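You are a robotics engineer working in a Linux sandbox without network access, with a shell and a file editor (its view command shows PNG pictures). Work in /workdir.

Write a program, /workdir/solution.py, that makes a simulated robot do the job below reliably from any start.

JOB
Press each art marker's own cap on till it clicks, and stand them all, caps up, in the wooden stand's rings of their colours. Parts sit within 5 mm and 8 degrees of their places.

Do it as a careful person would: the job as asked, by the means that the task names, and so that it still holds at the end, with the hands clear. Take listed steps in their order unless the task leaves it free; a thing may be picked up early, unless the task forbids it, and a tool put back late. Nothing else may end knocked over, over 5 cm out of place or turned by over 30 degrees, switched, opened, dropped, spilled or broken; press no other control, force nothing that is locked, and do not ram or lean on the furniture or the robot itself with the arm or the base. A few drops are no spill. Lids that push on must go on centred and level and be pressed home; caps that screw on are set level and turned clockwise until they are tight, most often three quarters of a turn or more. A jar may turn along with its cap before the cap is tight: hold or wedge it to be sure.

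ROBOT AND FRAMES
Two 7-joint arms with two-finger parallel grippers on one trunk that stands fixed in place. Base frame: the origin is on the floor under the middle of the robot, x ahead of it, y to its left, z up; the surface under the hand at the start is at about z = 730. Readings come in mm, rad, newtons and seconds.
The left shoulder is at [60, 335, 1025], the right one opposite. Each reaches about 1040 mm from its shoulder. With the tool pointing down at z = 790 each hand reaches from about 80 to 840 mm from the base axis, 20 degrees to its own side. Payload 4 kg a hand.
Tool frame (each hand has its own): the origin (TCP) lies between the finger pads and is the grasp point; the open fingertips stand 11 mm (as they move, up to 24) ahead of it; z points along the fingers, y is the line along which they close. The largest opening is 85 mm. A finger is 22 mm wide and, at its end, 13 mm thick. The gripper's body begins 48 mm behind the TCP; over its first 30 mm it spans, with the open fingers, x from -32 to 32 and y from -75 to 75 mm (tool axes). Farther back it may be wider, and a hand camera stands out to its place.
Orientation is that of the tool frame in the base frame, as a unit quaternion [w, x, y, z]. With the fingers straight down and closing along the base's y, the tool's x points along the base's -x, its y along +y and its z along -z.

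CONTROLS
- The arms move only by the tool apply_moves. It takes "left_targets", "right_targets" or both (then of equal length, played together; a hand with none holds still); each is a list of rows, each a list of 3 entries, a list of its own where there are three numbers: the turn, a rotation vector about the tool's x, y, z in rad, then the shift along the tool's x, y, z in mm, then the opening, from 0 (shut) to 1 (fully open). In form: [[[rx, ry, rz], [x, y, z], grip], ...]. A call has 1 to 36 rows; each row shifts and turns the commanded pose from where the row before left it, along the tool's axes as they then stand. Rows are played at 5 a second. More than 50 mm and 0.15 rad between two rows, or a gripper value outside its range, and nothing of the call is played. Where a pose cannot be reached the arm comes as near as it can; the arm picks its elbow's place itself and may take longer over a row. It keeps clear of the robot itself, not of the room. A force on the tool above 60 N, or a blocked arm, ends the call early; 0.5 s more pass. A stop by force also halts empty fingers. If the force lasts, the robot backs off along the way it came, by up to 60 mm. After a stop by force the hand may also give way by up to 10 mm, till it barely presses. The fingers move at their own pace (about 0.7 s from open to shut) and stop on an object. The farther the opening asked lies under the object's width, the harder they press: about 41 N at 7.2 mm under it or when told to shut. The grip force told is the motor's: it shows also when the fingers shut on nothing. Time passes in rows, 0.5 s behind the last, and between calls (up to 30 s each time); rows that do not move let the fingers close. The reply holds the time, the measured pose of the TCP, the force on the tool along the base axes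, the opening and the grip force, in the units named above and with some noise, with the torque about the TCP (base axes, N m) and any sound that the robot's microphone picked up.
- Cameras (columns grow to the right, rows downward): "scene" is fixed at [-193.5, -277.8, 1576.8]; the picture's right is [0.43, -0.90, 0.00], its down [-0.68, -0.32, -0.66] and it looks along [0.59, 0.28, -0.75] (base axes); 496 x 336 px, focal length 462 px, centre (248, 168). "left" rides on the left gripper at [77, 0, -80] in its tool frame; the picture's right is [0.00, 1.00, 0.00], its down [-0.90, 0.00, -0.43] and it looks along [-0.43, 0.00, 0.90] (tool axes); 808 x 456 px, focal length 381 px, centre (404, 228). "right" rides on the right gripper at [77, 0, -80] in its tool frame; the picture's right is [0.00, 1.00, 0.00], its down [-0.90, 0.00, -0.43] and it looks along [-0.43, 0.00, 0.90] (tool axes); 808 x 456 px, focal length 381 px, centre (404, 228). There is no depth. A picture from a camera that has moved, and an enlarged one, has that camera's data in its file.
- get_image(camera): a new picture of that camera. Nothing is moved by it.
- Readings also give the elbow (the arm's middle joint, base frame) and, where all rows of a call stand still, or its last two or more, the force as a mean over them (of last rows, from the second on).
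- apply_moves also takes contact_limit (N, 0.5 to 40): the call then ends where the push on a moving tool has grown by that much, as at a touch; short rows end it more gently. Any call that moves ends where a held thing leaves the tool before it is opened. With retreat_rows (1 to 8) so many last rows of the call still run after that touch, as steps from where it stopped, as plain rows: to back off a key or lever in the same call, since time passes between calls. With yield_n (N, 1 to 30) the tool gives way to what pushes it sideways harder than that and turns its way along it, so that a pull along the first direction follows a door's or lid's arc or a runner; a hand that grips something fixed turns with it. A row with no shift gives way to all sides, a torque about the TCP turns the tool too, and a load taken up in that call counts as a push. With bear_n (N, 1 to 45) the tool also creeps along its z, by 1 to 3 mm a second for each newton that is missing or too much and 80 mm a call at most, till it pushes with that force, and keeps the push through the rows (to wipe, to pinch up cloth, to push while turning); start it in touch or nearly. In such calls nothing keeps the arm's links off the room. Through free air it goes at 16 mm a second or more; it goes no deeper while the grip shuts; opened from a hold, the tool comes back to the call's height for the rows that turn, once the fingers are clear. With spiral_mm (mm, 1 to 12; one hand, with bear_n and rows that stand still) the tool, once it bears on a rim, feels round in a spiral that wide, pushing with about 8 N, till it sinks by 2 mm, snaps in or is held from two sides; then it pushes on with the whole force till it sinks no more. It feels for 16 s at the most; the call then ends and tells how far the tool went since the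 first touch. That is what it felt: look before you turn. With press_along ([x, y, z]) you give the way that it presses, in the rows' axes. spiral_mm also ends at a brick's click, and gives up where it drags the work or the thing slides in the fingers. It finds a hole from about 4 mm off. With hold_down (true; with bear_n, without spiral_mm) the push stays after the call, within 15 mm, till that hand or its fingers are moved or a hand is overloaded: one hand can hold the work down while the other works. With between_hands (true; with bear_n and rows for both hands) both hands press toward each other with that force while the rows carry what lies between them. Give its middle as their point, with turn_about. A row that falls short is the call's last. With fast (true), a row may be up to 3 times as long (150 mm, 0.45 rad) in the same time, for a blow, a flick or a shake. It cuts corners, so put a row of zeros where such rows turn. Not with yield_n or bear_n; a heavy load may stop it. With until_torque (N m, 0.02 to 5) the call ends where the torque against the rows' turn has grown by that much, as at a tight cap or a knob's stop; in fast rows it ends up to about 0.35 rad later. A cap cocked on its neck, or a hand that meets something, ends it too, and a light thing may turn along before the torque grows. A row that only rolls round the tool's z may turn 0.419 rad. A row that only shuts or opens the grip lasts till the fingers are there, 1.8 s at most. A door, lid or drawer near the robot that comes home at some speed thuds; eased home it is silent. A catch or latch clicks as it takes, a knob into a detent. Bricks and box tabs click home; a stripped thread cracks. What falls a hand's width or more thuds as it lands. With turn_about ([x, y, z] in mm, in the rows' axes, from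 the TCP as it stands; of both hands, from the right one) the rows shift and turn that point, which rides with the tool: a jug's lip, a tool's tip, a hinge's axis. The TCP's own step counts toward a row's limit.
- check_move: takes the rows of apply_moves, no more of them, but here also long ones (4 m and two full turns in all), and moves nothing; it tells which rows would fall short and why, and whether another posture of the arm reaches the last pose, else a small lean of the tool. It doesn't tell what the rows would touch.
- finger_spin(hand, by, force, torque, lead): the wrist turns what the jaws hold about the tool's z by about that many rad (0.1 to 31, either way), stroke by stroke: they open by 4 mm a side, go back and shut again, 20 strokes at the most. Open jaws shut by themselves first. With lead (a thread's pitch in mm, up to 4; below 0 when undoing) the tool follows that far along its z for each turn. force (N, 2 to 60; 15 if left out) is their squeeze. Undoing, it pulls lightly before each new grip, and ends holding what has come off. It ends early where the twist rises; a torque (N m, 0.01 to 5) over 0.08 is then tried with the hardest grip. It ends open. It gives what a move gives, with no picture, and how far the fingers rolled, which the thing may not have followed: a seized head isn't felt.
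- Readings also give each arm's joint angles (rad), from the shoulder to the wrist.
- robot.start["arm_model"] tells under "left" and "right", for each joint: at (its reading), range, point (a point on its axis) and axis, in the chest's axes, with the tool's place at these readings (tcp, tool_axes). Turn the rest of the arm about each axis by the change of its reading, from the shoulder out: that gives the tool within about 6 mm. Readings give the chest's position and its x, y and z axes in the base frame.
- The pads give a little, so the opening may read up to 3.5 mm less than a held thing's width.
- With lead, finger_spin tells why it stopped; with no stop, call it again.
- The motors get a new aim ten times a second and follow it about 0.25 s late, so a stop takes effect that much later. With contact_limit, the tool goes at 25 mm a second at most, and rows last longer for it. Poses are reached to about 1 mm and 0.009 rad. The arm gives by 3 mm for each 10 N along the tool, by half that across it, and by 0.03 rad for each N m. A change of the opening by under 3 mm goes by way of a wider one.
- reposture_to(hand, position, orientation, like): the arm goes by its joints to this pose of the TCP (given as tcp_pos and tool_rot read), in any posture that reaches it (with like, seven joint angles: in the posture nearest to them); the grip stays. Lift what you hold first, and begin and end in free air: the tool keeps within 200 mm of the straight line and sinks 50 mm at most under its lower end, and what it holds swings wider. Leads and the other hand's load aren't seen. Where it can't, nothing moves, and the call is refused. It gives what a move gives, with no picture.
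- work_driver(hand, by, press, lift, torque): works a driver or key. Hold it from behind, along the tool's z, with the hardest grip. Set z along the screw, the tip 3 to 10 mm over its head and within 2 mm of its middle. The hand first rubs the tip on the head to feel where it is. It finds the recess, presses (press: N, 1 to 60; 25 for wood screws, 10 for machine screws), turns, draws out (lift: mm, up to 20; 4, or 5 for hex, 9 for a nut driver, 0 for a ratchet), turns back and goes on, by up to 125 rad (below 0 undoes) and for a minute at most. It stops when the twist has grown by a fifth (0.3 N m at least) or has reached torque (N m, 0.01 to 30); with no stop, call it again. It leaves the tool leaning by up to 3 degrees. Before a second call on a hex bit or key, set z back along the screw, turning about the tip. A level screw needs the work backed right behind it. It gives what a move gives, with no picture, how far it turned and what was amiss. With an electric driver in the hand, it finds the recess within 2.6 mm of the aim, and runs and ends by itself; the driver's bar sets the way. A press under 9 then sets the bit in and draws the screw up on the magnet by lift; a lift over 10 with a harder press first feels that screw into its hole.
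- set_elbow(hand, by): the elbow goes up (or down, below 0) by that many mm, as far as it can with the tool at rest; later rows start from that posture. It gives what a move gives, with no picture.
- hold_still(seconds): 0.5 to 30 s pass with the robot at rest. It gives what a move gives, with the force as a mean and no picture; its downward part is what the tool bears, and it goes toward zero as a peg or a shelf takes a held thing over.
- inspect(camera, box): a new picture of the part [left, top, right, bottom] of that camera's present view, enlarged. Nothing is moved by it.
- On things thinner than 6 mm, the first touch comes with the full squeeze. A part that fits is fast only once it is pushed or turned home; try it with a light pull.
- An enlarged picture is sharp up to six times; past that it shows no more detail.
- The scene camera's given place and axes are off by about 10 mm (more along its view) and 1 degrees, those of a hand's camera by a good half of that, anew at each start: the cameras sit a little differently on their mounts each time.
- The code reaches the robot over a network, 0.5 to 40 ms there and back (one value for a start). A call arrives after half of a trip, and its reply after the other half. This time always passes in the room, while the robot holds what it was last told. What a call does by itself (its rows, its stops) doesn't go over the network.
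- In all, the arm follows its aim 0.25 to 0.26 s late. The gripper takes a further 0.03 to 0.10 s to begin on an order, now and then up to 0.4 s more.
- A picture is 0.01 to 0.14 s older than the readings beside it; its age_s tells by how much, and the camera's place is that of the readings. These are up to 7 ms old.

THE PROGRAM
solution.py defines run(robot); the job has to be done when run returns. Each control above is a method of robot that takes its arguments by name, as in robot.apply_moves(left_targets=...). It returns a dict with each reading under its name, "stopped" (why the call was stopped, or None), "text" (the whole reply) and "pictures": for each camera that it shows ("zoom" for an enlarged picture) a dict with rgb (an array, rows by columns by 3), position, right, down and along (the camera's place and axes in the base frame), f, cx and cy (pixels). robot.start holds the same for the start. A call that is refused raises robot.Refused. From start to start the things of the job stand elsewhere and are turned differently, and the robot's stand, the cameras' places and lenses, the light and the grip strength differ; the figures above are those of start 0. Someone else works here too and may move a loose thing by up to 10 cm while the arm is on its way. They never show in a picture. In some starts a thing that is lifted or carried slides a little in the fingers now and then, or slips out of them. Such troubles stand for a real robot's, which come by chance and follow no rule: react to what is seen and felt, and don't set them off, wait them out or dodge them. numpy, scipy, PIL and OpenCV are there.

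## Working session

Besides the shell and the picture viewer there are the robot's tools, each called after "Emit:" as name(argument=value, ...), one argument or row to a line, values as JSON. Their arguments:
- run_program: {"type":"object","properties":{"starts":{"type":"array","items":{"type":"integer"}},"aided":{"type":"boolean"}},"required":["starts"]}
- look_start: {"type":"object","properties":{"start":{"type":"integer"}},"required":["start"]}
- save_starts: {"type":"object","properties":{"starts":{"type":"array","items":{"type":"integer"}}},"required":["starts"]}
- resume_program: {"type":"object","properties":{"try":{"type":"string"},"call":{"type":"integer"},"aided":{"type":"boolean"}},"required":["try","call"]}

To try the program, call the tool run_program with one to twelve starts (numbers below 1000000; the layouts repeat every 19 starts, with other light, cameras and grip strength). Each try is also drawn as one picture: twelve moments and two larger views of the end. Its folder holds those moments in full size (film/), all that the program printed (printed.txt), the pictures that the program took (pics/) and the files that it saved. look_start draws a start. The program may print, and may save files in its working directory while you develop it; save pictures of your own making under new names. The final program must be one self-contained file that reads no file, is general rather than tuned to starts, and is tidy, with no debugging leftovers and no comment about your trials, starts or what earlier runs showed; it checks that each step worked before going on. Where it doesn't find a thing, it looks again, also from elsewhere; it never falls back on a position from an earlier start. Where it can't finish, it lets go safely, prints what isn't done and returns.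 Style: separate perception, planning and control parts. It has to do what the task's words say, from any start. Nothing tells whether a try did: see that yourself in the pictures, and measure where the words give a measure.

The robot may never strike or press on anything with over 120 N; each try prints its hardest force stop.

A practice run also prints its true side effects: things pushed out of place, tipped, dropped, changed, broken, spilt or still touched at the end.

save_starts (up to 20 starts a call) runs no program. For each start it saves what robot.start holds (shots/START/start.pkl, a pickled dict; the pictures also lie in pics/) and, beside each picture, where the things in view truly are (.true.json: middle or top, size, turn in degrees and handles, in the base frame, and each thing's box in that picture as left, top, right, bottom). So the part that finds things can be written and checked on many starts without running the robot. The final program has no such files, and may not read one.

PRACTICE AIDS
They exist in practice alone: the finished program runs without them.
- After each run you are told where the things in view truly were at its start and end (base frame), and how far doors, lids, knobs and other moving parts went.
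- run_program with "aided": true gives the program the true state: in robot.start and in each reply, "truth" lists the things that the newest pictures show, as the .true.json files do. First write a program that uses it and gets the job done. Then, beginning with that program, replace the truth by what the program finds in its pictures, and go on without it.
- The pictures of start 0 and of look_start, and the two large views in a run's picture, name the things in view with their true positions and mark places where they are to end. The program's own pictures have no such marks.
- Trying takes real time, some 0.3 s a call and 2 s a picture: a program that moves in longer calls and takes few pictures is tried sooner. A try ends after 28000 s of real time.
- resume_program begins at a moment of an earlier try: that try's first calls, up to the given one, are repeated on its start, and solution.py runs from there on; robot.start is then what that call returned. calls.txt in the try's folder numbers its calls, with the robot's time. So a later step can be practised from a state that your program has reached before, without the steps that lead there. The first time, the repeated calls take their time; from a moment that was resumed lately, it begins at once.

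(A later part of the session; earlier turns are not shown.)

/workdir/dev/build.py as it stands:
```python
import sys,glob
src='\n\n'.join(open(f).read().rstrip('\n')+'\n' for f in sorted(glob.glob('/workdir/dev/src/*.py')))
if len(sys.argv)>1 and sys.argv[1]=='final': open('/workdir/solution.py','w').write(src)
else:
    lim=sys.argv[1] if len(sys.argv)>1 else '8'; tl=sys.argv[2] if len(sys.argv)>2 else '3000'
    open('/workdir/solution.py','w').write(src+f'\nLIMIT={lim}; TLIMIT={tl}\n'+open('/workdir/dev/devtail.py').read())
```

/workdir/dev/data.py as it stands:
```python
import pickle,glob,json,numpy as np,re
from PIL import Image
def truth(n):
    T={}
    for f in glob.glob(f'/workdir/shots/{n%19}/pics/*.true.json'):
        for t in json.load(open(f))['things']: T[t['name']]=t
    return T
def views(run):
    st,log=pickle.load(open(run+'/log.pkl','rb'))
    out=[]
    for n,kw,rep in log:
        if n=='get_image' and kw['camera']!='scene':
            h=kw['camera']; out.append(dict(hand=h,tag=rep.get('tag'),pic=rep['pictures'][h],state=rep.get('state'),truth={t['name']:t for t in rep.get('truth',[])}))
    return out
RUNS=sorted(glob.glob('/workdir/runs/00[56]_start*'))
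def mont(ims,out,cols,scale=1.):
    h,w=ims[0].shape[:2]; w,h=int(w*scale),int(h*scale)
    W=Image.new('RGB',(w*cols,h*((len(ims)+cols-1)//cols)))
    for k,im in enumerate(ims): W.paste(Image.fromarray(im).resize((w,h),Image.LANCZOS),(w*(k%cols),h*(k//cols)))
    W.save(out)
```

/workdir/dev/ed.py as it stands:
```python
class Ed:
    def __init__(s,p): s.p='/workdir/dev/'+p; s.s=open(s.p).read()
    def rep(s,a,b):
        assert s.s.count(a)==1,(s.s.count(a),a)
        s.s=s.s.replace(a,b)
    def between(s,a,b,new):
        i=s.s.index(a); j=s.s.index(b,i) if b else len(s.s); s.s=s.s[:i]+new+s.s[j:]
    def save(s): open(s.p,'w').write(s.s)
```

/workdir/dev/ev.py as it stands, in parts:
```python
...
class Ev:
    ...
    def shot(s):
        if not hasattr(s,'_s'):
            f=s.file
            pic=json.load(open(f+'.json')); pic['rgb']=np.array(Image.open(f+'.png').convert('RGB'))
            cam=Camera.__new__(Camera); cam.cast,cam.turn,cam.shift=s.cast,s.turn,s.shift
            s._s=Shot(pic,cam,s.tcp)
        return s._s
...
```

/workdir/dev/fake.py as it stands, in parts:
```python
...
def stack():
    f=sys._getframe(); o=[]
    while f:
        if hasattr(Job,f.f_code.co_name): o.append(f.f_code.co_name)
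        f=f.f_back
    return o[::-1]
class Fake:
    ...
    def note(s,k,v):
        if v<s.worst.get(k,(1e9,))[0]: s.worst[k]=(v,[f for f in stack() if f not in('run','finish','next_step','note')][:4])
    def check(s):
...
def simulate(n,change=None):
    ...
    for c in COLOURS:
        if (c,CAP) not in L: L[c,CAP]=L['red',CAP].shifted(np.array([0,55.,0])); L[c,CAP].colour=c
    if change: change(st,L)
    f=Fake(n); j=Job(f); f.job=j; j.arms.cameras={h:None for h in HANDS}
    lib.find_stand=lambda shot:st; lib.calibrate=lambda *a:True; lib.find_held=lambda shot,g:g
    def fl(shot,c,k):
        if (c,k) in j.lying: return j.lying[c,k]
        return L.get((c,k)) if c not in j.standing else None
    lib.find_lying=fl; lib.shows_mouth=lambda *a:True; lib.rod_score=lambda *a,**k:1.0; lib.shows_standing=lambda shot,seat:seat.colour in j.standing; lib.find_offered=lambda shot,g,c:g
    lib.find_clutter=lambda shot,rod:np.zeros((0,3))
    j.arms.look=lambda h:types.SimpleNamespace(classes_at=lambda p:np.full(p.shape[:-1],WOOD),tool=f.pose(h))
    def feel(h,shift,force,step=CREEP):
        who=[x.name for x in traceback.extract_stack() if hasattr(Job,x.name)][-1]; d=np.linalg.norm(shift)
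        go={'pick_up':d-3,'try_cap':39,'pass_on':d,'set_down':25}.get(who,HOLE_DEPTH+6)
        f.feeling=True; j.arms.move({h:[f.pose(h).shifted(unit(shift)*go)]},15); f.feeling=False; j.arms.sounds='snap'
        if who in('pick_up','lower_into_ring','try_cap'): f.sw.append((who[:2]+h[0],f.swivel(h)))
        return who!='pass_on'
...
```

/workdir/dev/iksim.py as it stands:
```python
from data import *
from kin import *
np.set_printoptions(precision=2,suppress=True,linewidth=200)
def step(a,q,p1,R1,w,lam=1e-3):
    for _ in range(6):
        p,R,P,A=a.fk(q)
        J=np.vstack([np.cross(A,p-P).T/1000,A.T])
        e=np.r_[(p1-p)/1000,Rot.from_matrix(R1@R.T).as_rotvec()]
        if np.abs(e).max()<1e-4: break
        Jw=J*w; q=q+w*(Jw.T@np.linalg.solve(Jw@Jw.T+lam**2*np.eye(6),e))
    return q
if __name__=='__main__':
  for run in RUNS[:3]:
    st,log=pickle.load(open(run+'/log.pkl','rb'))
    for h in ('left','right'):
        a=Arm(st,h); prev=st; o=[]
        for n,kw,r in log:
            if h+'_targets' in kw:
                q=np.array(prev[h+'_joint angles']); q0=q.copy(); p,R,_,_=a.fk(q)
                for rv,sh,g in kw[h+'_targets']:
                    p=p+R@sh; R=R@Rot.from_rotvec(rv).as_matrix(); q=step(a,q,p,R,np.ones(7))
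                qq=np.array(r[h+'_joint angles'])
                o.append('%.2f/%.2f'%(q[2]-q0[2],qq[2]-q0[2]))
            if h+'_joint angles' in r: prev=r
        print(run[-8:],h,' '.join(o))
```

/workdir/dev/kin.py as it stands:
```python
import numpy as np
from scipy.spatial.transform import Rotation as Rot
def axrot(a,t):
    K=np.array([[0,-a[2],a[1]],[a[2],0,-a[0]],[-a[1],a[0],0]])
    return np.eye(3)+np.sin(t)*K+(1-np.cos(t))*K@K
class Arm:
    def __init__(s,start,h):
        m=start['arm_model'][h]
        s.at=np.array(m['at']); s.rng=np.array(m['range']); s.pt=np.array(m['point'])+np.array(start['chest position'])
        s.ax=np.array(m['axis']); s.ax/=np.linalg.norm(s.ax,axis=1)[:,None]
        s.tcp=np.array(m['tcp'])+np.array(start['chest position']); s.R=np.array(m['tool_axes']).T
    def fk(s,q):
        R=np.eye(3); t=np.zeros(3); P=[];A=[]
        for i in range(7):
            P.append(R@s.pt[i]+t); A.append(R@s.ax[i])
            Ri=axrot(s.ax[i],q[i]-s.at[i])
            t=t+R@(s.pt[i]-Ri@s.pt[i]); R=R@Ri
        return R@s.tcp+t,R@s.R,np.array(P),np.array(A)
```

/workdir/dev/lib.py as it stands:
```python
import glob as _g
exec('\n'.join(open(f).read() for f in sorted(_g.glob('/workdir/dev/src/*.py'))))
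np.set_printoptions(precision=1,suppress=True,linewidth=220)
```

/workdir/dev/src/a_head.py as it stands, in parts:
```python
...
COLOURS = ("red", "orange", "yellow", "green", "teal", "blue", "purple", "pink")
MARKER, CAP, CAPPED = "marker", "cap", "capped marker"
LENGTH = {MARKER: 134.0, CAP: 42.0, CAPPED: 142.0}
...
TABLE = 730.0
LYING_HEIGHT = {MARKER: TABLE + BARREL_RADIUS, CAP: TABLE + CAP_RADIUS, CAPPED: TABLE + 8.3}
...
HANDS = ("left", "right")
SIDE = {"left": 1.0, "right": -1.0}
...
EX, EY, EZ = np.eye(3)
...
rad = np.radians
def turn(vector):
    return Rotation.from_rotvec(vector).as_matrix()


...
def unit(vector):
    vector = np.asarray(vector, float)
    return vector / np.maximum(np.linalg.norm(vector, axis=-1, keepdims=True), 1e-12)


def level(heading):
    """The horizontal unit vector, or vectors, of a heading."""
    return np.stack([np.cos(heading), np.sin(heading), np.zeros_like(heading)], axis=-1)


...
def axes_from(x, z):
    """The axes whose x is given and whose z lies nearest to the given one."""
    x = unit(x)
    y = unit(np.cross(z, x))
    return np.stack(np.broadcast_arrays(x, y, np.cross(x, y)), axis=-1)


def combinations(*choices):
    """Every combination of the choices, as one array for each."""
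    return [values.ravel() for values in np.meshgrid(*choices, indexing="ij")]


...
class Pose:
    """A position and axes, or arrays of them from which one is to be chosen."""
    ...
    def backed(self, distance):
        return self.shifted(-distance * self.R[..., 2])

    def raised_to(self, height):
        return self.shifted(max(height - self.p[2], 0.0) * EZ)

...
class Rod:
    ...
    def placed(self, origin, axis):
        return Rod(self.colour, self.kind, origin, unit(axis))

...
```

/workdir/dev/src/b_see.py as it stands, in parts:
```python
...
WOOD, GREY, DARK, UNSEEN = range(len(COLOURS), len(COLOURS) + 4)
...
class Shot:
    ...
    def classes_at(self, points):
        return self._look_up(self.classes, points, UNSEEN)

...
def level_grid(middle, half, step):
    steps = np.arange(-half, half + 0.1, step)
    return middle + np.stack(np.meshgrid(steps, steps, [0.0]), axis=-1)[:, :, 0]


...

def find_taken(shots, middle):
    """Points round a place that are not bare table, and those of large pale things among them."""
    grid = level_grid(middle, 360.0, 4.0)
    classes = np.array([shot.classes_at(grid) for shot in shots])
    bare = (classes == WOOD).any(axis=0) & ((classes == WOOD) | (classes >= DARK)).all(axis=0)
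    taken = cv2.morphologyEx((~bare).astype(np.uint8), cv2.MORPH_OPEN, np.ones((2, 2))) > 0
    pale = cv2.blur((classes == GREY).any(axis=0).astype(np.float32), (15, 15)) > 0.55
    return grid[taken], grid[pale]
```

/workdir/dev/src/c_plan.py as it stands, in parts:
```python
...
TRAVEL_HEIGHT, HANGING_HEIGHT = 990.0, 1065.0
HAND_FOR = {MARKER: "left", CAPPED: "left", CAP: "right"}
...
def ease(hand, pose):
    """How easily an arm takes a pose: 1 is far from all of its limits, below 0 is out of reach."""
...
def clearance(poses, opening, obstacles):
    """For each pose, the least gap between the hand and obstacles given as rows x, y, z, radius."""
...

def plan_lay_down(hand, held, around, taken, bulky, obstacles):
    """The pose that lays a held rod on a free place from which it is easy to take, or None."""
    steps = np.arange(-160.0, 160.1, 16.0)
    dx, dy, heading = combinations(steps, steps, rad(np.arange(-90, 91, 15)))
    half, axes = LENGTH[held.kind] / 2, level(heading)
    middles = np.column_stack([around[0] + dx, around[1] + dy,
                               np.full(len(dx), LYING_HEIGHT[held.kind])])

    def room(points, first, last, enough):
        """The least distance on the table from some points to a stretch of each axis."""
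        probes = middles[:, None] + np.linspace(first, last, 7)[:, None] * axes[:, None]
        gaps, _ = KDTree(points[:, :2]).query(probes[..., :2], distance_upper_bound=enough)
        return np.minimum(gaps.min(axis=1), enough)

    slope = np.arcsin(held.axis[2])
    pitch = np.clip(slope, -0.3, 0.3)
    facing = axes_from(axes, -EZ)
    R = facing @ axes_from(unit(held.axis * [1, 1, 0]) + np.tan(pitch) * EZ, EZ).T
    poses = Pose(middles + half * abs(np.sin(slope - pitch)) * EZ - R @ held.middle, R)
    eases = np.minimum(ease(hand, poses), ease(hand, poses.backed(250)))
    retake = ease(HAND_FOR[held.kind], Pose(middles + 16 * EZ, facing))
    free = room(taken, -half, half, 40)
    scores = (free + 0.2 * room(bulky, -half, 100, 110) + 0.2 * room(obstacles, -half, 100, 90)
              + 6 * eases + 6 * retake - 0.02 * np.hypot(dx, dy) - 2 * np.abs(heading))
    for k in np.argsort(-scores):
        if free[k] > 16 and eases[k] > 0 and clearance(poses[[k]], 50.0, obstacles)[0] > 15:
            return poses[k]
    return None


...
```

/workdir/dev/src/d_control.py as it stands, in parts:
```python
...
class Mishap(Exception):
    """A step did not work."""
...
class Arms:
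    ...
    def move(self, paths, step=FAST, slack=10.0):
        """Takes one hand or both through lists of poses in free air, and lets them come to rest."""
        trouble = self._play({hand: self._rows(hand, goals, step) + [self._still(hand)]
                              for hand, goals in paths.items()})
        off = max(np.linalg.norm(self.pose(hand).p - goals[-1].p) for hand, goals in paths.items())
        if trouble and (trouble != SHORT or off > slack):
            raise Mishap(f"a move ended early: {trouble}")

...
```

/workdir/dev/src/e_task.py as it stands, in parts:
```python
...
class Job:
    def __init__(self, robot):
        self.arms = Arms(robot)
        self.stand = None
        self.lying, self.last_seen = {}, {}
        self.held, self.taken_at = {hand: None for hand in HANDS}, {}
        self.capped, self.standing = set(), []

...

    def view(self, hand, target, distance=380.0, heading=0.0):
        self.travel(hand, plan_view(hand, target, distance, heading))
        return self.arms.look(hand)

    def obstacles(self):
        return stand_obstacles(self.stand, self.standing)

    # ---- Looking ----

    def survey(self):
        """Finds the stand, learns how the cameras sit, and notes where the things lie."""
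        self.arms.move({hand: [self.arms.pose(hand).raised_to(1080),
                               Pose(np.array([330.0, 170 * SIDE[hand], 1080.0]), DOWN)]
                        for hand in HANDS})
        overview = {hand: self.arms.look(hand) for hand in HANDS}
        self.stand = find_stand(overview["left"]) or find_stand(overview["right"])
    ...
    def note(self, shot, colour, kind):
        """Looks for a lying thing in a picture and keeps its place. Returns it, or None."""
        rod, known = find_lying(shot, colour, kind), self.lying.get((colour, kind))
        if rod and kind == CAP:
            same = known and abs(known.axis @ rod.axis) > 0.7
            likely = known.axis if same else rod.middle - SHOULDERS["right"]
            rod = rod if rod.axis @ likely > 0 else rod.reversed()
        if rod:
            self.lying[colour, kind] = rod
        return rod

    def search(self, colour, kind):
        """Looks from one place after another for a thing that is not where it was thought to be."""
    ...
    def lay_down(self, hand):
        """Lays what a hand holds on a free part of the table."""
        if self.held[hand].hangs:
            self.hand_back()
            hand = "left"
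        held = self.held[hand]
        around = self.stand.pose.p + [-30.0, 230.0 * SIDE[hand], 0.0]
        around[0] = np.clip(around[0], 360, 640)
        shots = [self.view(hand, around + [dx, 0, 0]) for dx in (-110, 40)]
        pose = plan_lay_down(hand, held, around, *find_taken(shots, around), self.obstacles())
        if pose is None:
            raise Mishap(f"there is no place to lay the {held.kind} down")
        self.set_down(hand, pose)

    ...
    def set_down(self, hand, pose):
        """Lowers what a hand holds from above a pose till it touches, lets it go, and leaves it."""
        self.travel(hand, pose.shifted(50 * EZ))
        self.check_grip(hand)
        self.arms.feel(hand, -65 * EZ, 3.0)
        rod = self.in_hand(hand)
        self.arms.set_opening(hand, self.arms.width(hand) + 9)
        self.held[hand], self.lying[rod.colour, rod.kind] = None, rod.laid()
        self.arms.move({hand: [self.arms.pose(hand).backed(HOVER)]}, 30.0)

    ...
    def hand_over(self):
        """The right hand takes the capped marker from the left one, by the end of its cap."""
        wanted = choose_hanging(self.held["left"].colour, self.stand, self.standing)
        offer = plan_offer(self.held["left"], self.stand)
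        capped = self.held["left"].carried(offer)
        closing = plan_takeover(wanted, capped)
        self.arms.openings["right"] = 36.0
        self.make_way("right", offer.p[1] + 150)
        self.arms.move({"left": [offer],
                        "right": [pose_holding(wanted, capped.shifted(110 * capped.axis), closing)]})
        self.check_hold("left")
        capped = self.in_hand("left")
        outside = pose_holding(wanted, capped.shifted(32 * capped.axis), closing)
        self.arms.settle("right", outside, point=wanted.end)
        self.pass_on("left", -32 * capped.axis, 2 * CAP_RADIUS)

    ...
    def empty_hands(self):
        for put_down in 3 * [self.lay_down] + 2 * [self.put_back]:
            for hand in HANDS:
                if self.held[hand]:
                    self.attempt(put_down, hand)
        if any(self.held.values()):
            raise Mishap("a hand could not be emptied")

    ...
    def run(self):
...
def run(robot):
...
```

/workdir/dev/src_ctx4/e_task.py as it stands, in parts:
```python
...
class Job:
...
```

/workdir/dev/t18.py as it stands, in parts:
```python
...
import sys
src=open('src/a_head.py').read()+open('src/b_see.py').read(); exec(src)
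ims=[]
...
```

View /workdir/dev/m.png

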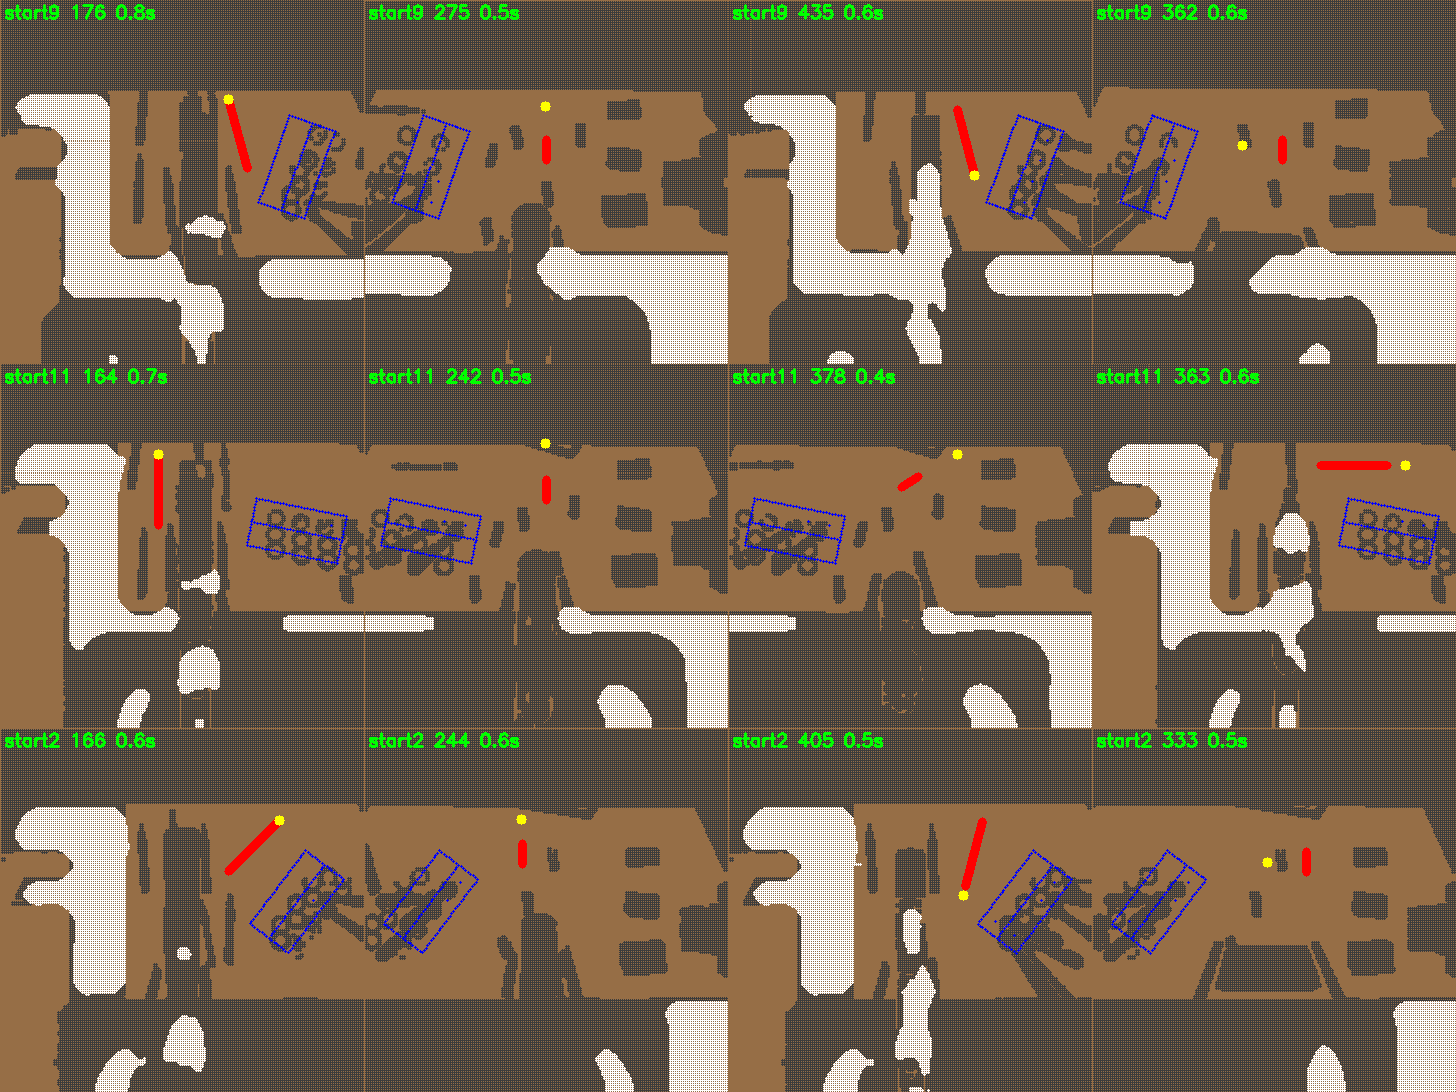

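```bash
cd /workdir/dev; python - <<'E'
from ed import Ed
e=Ed('src/b_see.py')
e.between("def find_taken(shots, middle):",None,'''def find_taken(shots, middle):
    """Points round a place at which none of the pictures shows the bare table."""
    grid = level_grid(middle, 280.0, 4.0)
    taken = np.all([shot.classes_at(grid) != WOOD for shot in shots], axis=0)
    return grid[cv2.morphologyEx(taken.astype(np.uint8), cv2.MORPH_OPEN, np.ones((2, 2))) > 0]
''')
e.save()
e=Ed('src/c_plan.py')
e.between("def plan_lay_down(","# ---- Looking ----",'''def plan_lay_down(hand, held, home, taken, obstacles):
    """The pose that lays a held rod, easy to take again, on a free place near home, or None.

    It keeps to the robot's side of home, since tall things may stand behind the work.
    """
    dx, dy, heading = combinations(np.arange(-160.0, 11.0, 10.0), np.arange(-160.0, 161.0, 10.0),
                                   rad(np.arange(-90, 91, 15)))
    half, axes = LENGTH[held.kind] / 2, level(heading)
    middles = np.column_stack([home[0] + dx, home[1] + dy,
                               np.full(len(dx), LYING_HEIGHT[held.kind])])
    probes = middles[:, None] + np.linspace(-half, half, 7)[:, None] * axes[:, None]
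    free, off_stand = (KDTree(points[:, :2]).query(probes[..., :2])[0].min(axis=1)
                       for points in (taken, obstacles))
    slope = np.arcsin(held.axis[2])
    pitch = np.clip(slope, -0.3, 0.3)
    facing = axes_from(axes, -EZ)
    R = facing @ axes_from(unit(held.axis * [1, 1, 0]) + np.tan(pitch) * EZ, EZ).T
    poses = Pose(middles + half * abs(np.sin(slope - pitch)) * EZ - R @ held.middle, R)
    eases = np.minimum(ease(hand, poses), ease(hand, poses.backed(250)))
    retake = ease(HAND_FOR[held.kind], Pose(middles + 16 * EZ, facing))
    scores = (np.minimum(free, 32) + 0.25 * np.minimum(off_stand, 80) + 6 * eases + 6 * retake
              - 0.06 * np.hypot(dx, dy) - 4 * np.abs(heading))
    for k in np.argsort(-scores):
        if min(free[k], off_stand[k]) > 16 and eases[k] > 0 \\
                and clearance(poses[[k]], 50.0, obstacles)[0] > 15:
            return poses[k]
    return None


''')
e.save()
e=Ed('src/e_task.py')
e.rep("self.lying, self.last_seen = {}, {}","self.lying, self.first_seen, self.last_seen = {}, {}, {}")
e.rep('''            self.lying[colour, kind] = rod
        return rod
''','''            self.lying[colour, kind] = rod
            self.first_seen.setdefault((colour, kind), rod.middle)
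        return rod
''')
e.between('''        around = self.stand.pose.p + [-30.0, 230.0''',"        if pose is None:",'''        x, y, _ = self.first_seen[held.colour, CAP if held.kind == CAP else MARKER]
        home = np.array([x, SIDE[hand] * max(SIDE[hand] * y, -100.0), TABLE])
        shots = [self.view(hand, home + [0.0, SIDE[hand] * dy, 0.0]) for dy in (-60, 100)]
        pose = plan_lay_down(hand, held, home, find_taken(shots, home), self.obstacles())
''')
e.rep('''        self.arms.feel(hand, -65 * EZ, 3.0)
''','''        if not self.arms.feel(hand, -70 * EZ, 3.0):
            raise Mishap("the table was not felt")
''')
e.rep('"""Lays what a hand holds on a free part of the table."""','"""Lays what a hand holds on a free part of the table, about where it lay at first."""')
e.save()
E
sed -i 's/lib.rod_score=lambda/lib.shows_lying=lambda *a:True; lib.find_taken=lambda shots,m:np.concatenate([r.at(np.linspace(0,LENGTH[r.kind],20)) for r in j.lying.values()]+[np.zeros((1,3))]); lib.rod_score=lambda/; s/'"'pick_up':d-3"'/'"'grip':d-3"'/; s/'"'set_down':25"'/'"'set_down':50"'/; s/HOLE_DEPTH+6/HOLE_DEPTH+12/; s/'"'pick_up' not in fr\[-2:\]"'/'"'pick_up' not in fr[-3:]"'/; s/'"who in('pick_up'"'/'"who in('grip'"'/; s/'"'pil','pir'"'/'"'grl','grr'"'/' fake.py
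python - <<'E'
import re
s=open('/workdir/dev/fake.py').read()
s=s.replace("    j.run()\n","""    if os.environ.get('LAY'):
        done=set(); ns=j.next_step
        def ns2(c):
            l,r=(j.held[h] and j.held[h].kind for h in HANDS)
            if (r,c) not in done and r:
                done.add((r,c))
                if r==CAP:
                    for h in HANDS:
                        k=j.held[h]; R=turn(rad([-34,30,0,15][(COLOURS.index(c)+n+(h=='left'))%4])*EY); j.held[h]=k.placed(14*EZ+R@(k.origin-14*EZ),R@k.axis)
                return j.empty_hands()
            ns(c)
        j.next_step=ns2
    j.run()
""")
open('/workdir/dev/fake.py','w').write(s)
E
(LAY=1 timeout 560 python fake.py 11 6 9 > f1.out 2>&1 &  LAY=1 timeout 560 python fake.py 1 18 3 > f2.out 2>&1; wait); cat f1.out f2.out | cut -c1-170
```

```text
Traceback (most recent call last):
  File "/workdir/dev/fake.py", line 111, in <module>
    f,j=simulate(n); lim=dict(far=10,q1=.3,q3=.3,q4=.05,q5=.3,q6=.1,q7=.15,bend=.2,hand=20,rod=8,arm=3,elf=15,repq=-1.5,like=-.1,repdev=-40)
        ~~~~~~~~^^^
  File "/workdir/dev/fake.py", line 66, in simulate
    st,L=rods(n); L={(r.colour,r.kind):r for r in L}
         ~~~~^^^
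  File "/workdir/dev/t2.py", line 10, in rods
    a=level(rad(t['yaw']+off)); m=np.array(t['centre'][:2]+[lying_height(kind)])
                                                            ^^^^^^^^^^^^
NameError: name 'lying_height' is not defined
Traceback (most recent call last):
  File "/workdir/dev/fake.py", line 111, in <module>
    f,j=simulate(n); lim=dict(far=10,q1=.3,q3=.3,q4=.05,q5=.3,q6=.1,q7=.15,bend=.2,hand=20,rod=8,arm=3,elf=15,repq=-1.5,like=-.1,repdev=-40)
        ~~~~~~~~^^^
  File "/workdir/dev/fake.py", line 66, in simulate
    st,L=rods(n); L={(r.colour,r.kind):r for r in L}
         ~~~~^^^
  File "/workdir/dev/t2.py", line 10, in rods
    a=level(rad(t['yaw']+off)); m=np.array(t['centre'][:2]+[lying_height(kind)])
                                                            ^^^^^^^^^^^^
NameError: name 'lying_height' is not defined
```

```bash
cd /workdir/dev; sed -i 's/lying_height(kind)/LYING_HEIGHT[kind]/' t2.py; (LAY=1 timeout 560 python fake.py 11 6 9 > f1.out 2>&1 &  LAY=1 timeout 560 python fake.py 1 18 3 > f2.out 2>&1; wait); cat f1.out f2.out | cut -c1-170
```

```text
11 8 t1423 rep 23 grl 23..42 grr 22..37 trr 33..61 lor 48..53
      lbend 0.08 attempt empty_hands attempt lay_down
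      rbend 0.01 attempt empty_hands attempt lay_down
      lhand 6.98 attempt hand_over
      -repdev -77.22 attempt fetch pick_up approach
      lrod -4.46 attempt hand_over
6 8 t1442 rep 8 grl 20..47 grr 12..60 trr 32..77 lor 30..66
      rfar 3.74 attempt fetch pick_up approach
      lhand 7.26 attempt hand_over
      lrod 0.52 attempt hand_over
9 8 t1430 rep 24 grl 20..45 grr 18..36 trr 32..66 lor 26..57
      lq1 -0.50 attempt hand_over pass_on
      lq3 -1.37 attempt hand_over pass_on
      lbend 0.04 attempt hand_over
      lhand 0.70 attempt hand_over
      -repq -2.79 attempt empty_hands attempt lay_down
      -like -0.11 attempt fetch pick_up approach
      -repdev -213.35 attempt empty_hands attempt lay_down
      lrod -7.91 attempt hand_over
1 8 t1435 rep 9 grl 25..45 grr 13..31 trr 41..76 lor 41..67
      lhand 14.08 attempt hand_over
      lrod 2.33 attempt hand_over
18 8 t1425 rep 19 grl 22..43 grr 18..35 trr 28..64 lor 46..61
      lq3 0.25 attempt hand_over
      lq6 0.09 attempt fetch pick_up approach
      lq7 -0.05 attempt hand_over
      rq3 0.27 attempt empty_hands attempt lay_down
      rbend 0.01 attempt empty_hands attempt lay_down
      lhand 0.12 attempt hand_over
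      -repq -1.84 attempt empty_hands attempt lay_down
      -repdev -142.27 attempt empty_hands attempt lay_down
      lrod -12.22 attempt hand_over
3 8 t1465 rep 28 grl 24..40 grr 20..35 trr 33..50 lor 35..66
      lbend 0.03 attempt empty_hands attempt lay_down
      rbend 0.02 attempt empty_hands attempt lay_down
      self -29.22 attempt empty_hands attempt lay_down
      lhand 7.38 attempt hand_over
      -repdev -48.81 attempt fetch pick_up approach
      lrod -9.11 attempt hand_over
```

```bash
cd /workdir/dev; python - <<'E'
from ed import Ed
e=Ed('src/e_task.py')
e.rep('''        self.arms.move({"left": [offer],
''','''        self.arms.move({"left": [self.arms.pose("left").raised_to(TRAVEL_HEIGHT), offer],
''')
e.save()
s=open('fake.py').read()
s=s.replace("[f for f in stack() if f not in('run','finish','next_step','note')][:4])","[f for f in stack() if f not in('run','finish','next_step','note','attempt','empty_hands')][:5]+[s.pose(h).p.round() for h in HANDS if k[0] in (h[0],'s','-')]+[s.pose(h).R[:,2].round(1) for h in HANDS if k[0]==h[0]])")
open('fake.py','w').write(s)
E
(LAY=1 timeout 560 python fake.py 11 9 > f1.out 2>&1 &  LAY=1 timeout 560 python fake.py 18 3 > f2.out 2>&1; wait); cat f1.out f2.out | cut -c1-170
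```

```text
11 8 t1431 rep 23 grl 24..44 grr 22..37 trr 33..61 lor 48..53
      lq1 -7.95 fetch pick_up approach travel go [360. 244. 112.] [ 0.8 -0.2 -0.6]
      lq3 -86.47 fetch pick_up approach travel go [451. 543. 982.] [ 0.5  0.4 -0.7]
      lq4 -35.38 fetch pick_up approach travel go [451. 543. 982.] [ 0.5  0.4 -0.7]
      lq5 -39.35 fetch pick_up approach travel go [451. 543. 982.] [ 0.5  0.4 -0.7]
      lq6 -4.93 fetch pick_up approach travel go [360. 244. 112.] [ 0.8 -0.2 -0.6]
      lq7 -57.51 fetch pick_up approach travel go [451. 543. 982.] [ 0.5  0.4 -0.7]
      lbend 0.06 lay_down set_down [335. 204. 785.] [ 0.3  0.1 -1. ]
      lfar 7.34 fetch pick_up approach travel go [360. 244. 112.] [ 0.8 -0.2 -0.6]
      rbend 0.01 lay_down set_down [ 337. -137.  763.] [ 0.3 -0.1 -1. ]
      -repq -91.02 fetch pick_up approach travel go [451. 543. 982.] [ 468. -254.  884.]
      -repdev -1425.05 fetch pick_up approach travel go [-833.  -66. 1091.] [ 468. -254.  884.]
9 8 t1428 rep 20 grl 15..44 grr 18..36 trr 32..66 lor 26..57
      lbend 0.16 hand_over [ 437. -191.  977.] [ 0.1 -0.8 -0.6]
18 8 t1429 rep 18 grl 24..43 grr 18..35 trr 28..64 lor 46..61
      lq3 0.25 hand_over [ 433. -119.  969.] [-0.1 -1.  -0.3]
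      lq7 -0.04 hand_over [ 437. -128.  983.] [ 0.2 -0.7 -0.7]
      rq3 0.27 lay_down set_down [343. -96. 763.] [ 0.3  0.  -1. ]
      rbend 0.01 lay_down set_down [343. -96. 763.] [ 0.3  0.  -1. ]
      -repq -1.84 lay_down hand_back travel make_way go [ 438.  121. 1030.] [ 424. -189. 1025.]
      -repdev -142.28 lay_down hand_back travel make_way go [ 394.  154. 1161.] [ 424. -189. 1025.]
3 8 t1475 rep 30 grl 23..40 grr 20..35 trr 33..50 lor 35..66
      lbend 0.03 lay_down set_down [291. 143. 781.] [ 0.3  0.1 -1. ]
      rbend 0.02 lay_down set_down [ 353. -252.  763.] [ 0.2 -0.2 -1. ]
      self -29.22 lay_down hand_back pass_on [ 354. -147.  975.] [ 349. -131.  942.]
      -repdev -48.81 fetch pick_up approach travel go [462. 211. 884.] [ 264. -159. 1032.]
```

```bash
cd /workdir/dev; python - <<'E'
from ed import Ed
e=Ed('src/c_plan.py')
e.between("    dx, dy, heading = combinations(np.arange(-160.0, 11.0","    half, axes",'''    slope = np.arcsin(held.axis[2])
    dx, dy, heading, pitch = combinations(np.arange(-160.0, 11.0, 10.0),
                                          np.arange(-160.0, 161.0, 10.0),
                                          rad(np.arange(-90, 91, 15)),
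                                          np.unique(np.clip([0.0, slope / 2, slope], -0.3, 0.3)))
''')
e.between("    slope = np.arcsin(held.axis[2])\n    pitch = np.clip","    eases = np.minimum(ease(hand, poses), ease(hand, poses.backed(250)))",'''    facing = axes_from(axes, -EZ)
    levelled = axes_from(unit(held.axis * [1, 1, 0]) + np.outer(np.tan(pitch), EZ), EZ)
    R, fall = facing @ levelled.transpose(0, 2, 1), half * np.abs(np.sin(slope - pitch))
    poses = Pose(middles + np.outer(fall, EZ) - R @ held.middle, R)
''')
e.rep('''+ 6 * eases + 6 * retake
              - 0.06 * np.hypot(dx, dy) - 4 * np.abs(heading))''','''+ 15 * eases + 6 * retake
              - 0.06 * np.hypot(dx, dy) - 4 * np.abs(heading) - 0.3 * fall)''')
e.save()
E
(LAY=1 timeout 560 python fake.py 11 9 > f1.out 2>&1 &  LAY=1 timeout 560 python fake.py 18 3 > f2.out 2>&1; wait); cat f1.out f2.out | cut -c1-170
```

```text
11 8 t1429 rep 24 grl 26..44 grr 22..37 trr 33..61 lor 48..53
      lbend 0.14 hand_over [ 370. -125.  973.] [-0.  -0.8 -0.6]
      rbend 0.01 lay_down set_down [ 337. -137.  763.] [ 0.3 -0.1 -1. ]
      -repdev -77.22 fetch pick_up approach travel go [510. 352. 884.] [ 306. -120. 1062.]
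9 8 t1438 rep 25 grl 20..45 grr 20..36 trr 32..66 lor 24..57
      lq1 -0.50 hand_over pass_on [ 439. -106. 1010.] [-0.  -0.9 -0.4]
      lq3 -1.37 hand_over pass_on [ 439. -106. 1010.] [-0.  -0.9 -0.4]
      lbend 0.05 hand_over [ 437. -192.  978.] [ 0.1 -0.8 -0.6]
      -repq -2.79 lay_down hand_back travel make_way go [ 439.   55. 1030.] [ 427. -255. 1025.]
      -like -0.11 fetch pick_up approach travel go [361. 277. 990.] [ 424. -313. 1094.]
      -repdev -213.13 lay_down hand_back travel make_way go [ 391.   95. 1234.] [ 427. -255. 1025.]
18 8 t1426 rep 16 grl 24..44 grr 17..35 trr 26..63 lor 45..61
      rq3 0.27 lay_down set_down [343. -96. 763.] [ 0.3  0.  -1. ]
      rbend 0.01 lay_down set_down [343. -96. 763.] [ 0.3  0.  -1. ]
      -repq -1.60 fetch pick_up approach travel go [488. 231. 885.] [324. -74. 990.]
      -repdev -86.77 fetch pick_up approach travel go [488. 231. 885.] [ 303.  -91. 1073.]
3 8 t1476 rep 26 grl 23..40 grr 20..35 trr 33..50 lor 34..66
      self -29.24 lay_down hand_back pass_on [ 354. -147.  975.] [ 349. -131.  942.]
      -repdev -48.81 fetch pick_up approach travel go [462. 211. 884.] [ 264. -159. 1032.]
```

```bash
cd /workdir/dev; cat > t22.py <<'E'
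import os; os.environ['LAY']='1'
import fake; from fake import *
po=Job.pass_on
def po2(s,g,a,w):
    b=[s.arms.pose(h).p.round() for h in HANDS]; po(s,g,a,w)
    if g=='right': print(s.held['left'].colour,*b,'->',*[s.arms.pose(h).p.round() for h in HANDS],s.arms.robot.q['right'],s.arms.robot.q['left'],'%.0f'%s.arms.robot.worst['self'][0])
Job.pass_on=po2
simulate(3)
E
timeout 500 python t22.py; cat iksim.py | head -30
```

```text
red [ 354. -101. 1013.] [ 346. -211. 1025.] -> [ 354. -147.  975.] [ 343. -269. 1094.] [-1.54  0.77 -1.9   1.89  0.1   1.22 -0.38] [-0.13  1.13 -1.61  1.97  1.49  0.61 -0.31] 42
orange [ 354. -101. 1013.] [ 346. -211. 1025.] -> [ 354. -147.  975.] [ 343. -269. 1094.] [-1.54  0.77 -1.9   1.89  0.09  1.22 -0.38] [-0.14  0.99 -1.46  1.97  1.35  0.42 -0.24] 40
yellow [ 354. -101. 1013.] [ 349. -131.  942.] -> [ 354. -147.  975.] [ 292. -136. 1012.] [-0.65 -0.92 -0.85  2.36 -0.79  0.84 -0.84] [-0.12  0.9  -1.36  1.97  1.2   0.3  -0.13] -29
yellow [ 354. -101. 1013.] [ 346. -211. 1025.] -> [ 354. -147.  975.] [ 343. -269. 1094.] [-1.54  0.76 -1.9   1.89  0.09  1.22 -0.37] [-0.13  0.94 -1.41  1.97  1.28  0.36 -0.19] -29
green [ 354. -101. 1013.] [ 346. -211. 1025.] -> [ 354. -147.  975.] [ 343. -269. 1094.] [-1.55  0.76 -1.9   1.89  0.09  1.22 -0.37] [-0.13  0.93 -1.4   1.97  1.25  0.34 -0.17] -29
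teal [ 354. -101. 1013.] [ 346. -211. 1025.] -> [ 354. -147.  975.] [ 343. -269. 1094.] [-1.54  0.77 -1.9   1.89  0.09  1.22 -0.38] [-0.14  1.06 -1.53  1.97  1.42  0.5  -0.28] -29
blue [ 354. -101. 1013.] [ 346. -211. 1025.] -> [ 354. -147.  975.] [ 343. -269. 1094.] [-1.54  0.76 -1.9   1.89  0.09  1.22 -0.37] [-0.14  1.05 -1.53  1.97  1.42  0.5  -0.28] -29
purple [ 354. -101. 1013.] [ 346. -211. 1025.] -> [ 354. -147.  975.] [ 343. -269. 1094.] [-1.54  0.77 -1.9   1.89  0.09  1.22 -0.38] [-0.13  0.98 -1.45  1.97  1.34  0.4  -0.23] -29
pink [ 354. -101. 1013.] [ 346. -211. 1025.] -> [ 354. -147.  975.] [ 343. -269. 1094.] [-1.54  0.76 -1.9   1.89  0.09  1.22 -0.37] [-0.13  0.98 -1.45  1.97  1.33  0.4  -0.23] -29
from data import *
from kin import *
np.set_printoptions(precision=2,suppress=True,linewidth=200)
def step(a,q,p1,R1,w,lam=1e-3):
    for _ in range(6):
        p,R,P,A=a.fk(q)
        J=np.vstack([np.cross(A,p-P).T/1000,A.T])
        e=np.r_[(p1-p)/1000,Rot.from_matrix(R1@R.T).as_rotvec()]
        if np.abs(e).max()<1e-4: break
        Jw=J*w; q=q+w*(Jw.T@np.linalg.solve(Jw@Jw.T+lam**2*np.eye(6),e))
    return q
if __name__=='__main__':
  for run in RUNS[:3]:
    st,log=pickle.load(open(run+'/log.pkl','rb'))
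    for h in ('left','right'):
        a=Arm(st,h); prev=st; o=[]
        for n,kw,r in log:
            if h+'_targets' in kw:
                q=np.array(prev[h+'_joint angles']); q0=q.copy(); p,R,_,_=a.fk(q)
                for rv,sh,g in kw[h+'_targets']:
                    p=p+R@sh; R=R@Rot.from_rotvec(rv).as_matrix(); q=step(a,q,p,R,np.ones(7))
                qq=np.array(r[h+'_joint angles'])
                o.append('%.2f/%.2f'%(q[2]-q0[2],qq[2]-q0[2]))
            if h+'_joint angles' in r: prev=r
        print(run[-8:],h,' '.join(o))
```

```bash
cd /workdir/dev; python build.py 8 2500; python -c "import ast;ast.parse(open('/workdir/solution.py').read())"
```

```text
(no output)
```

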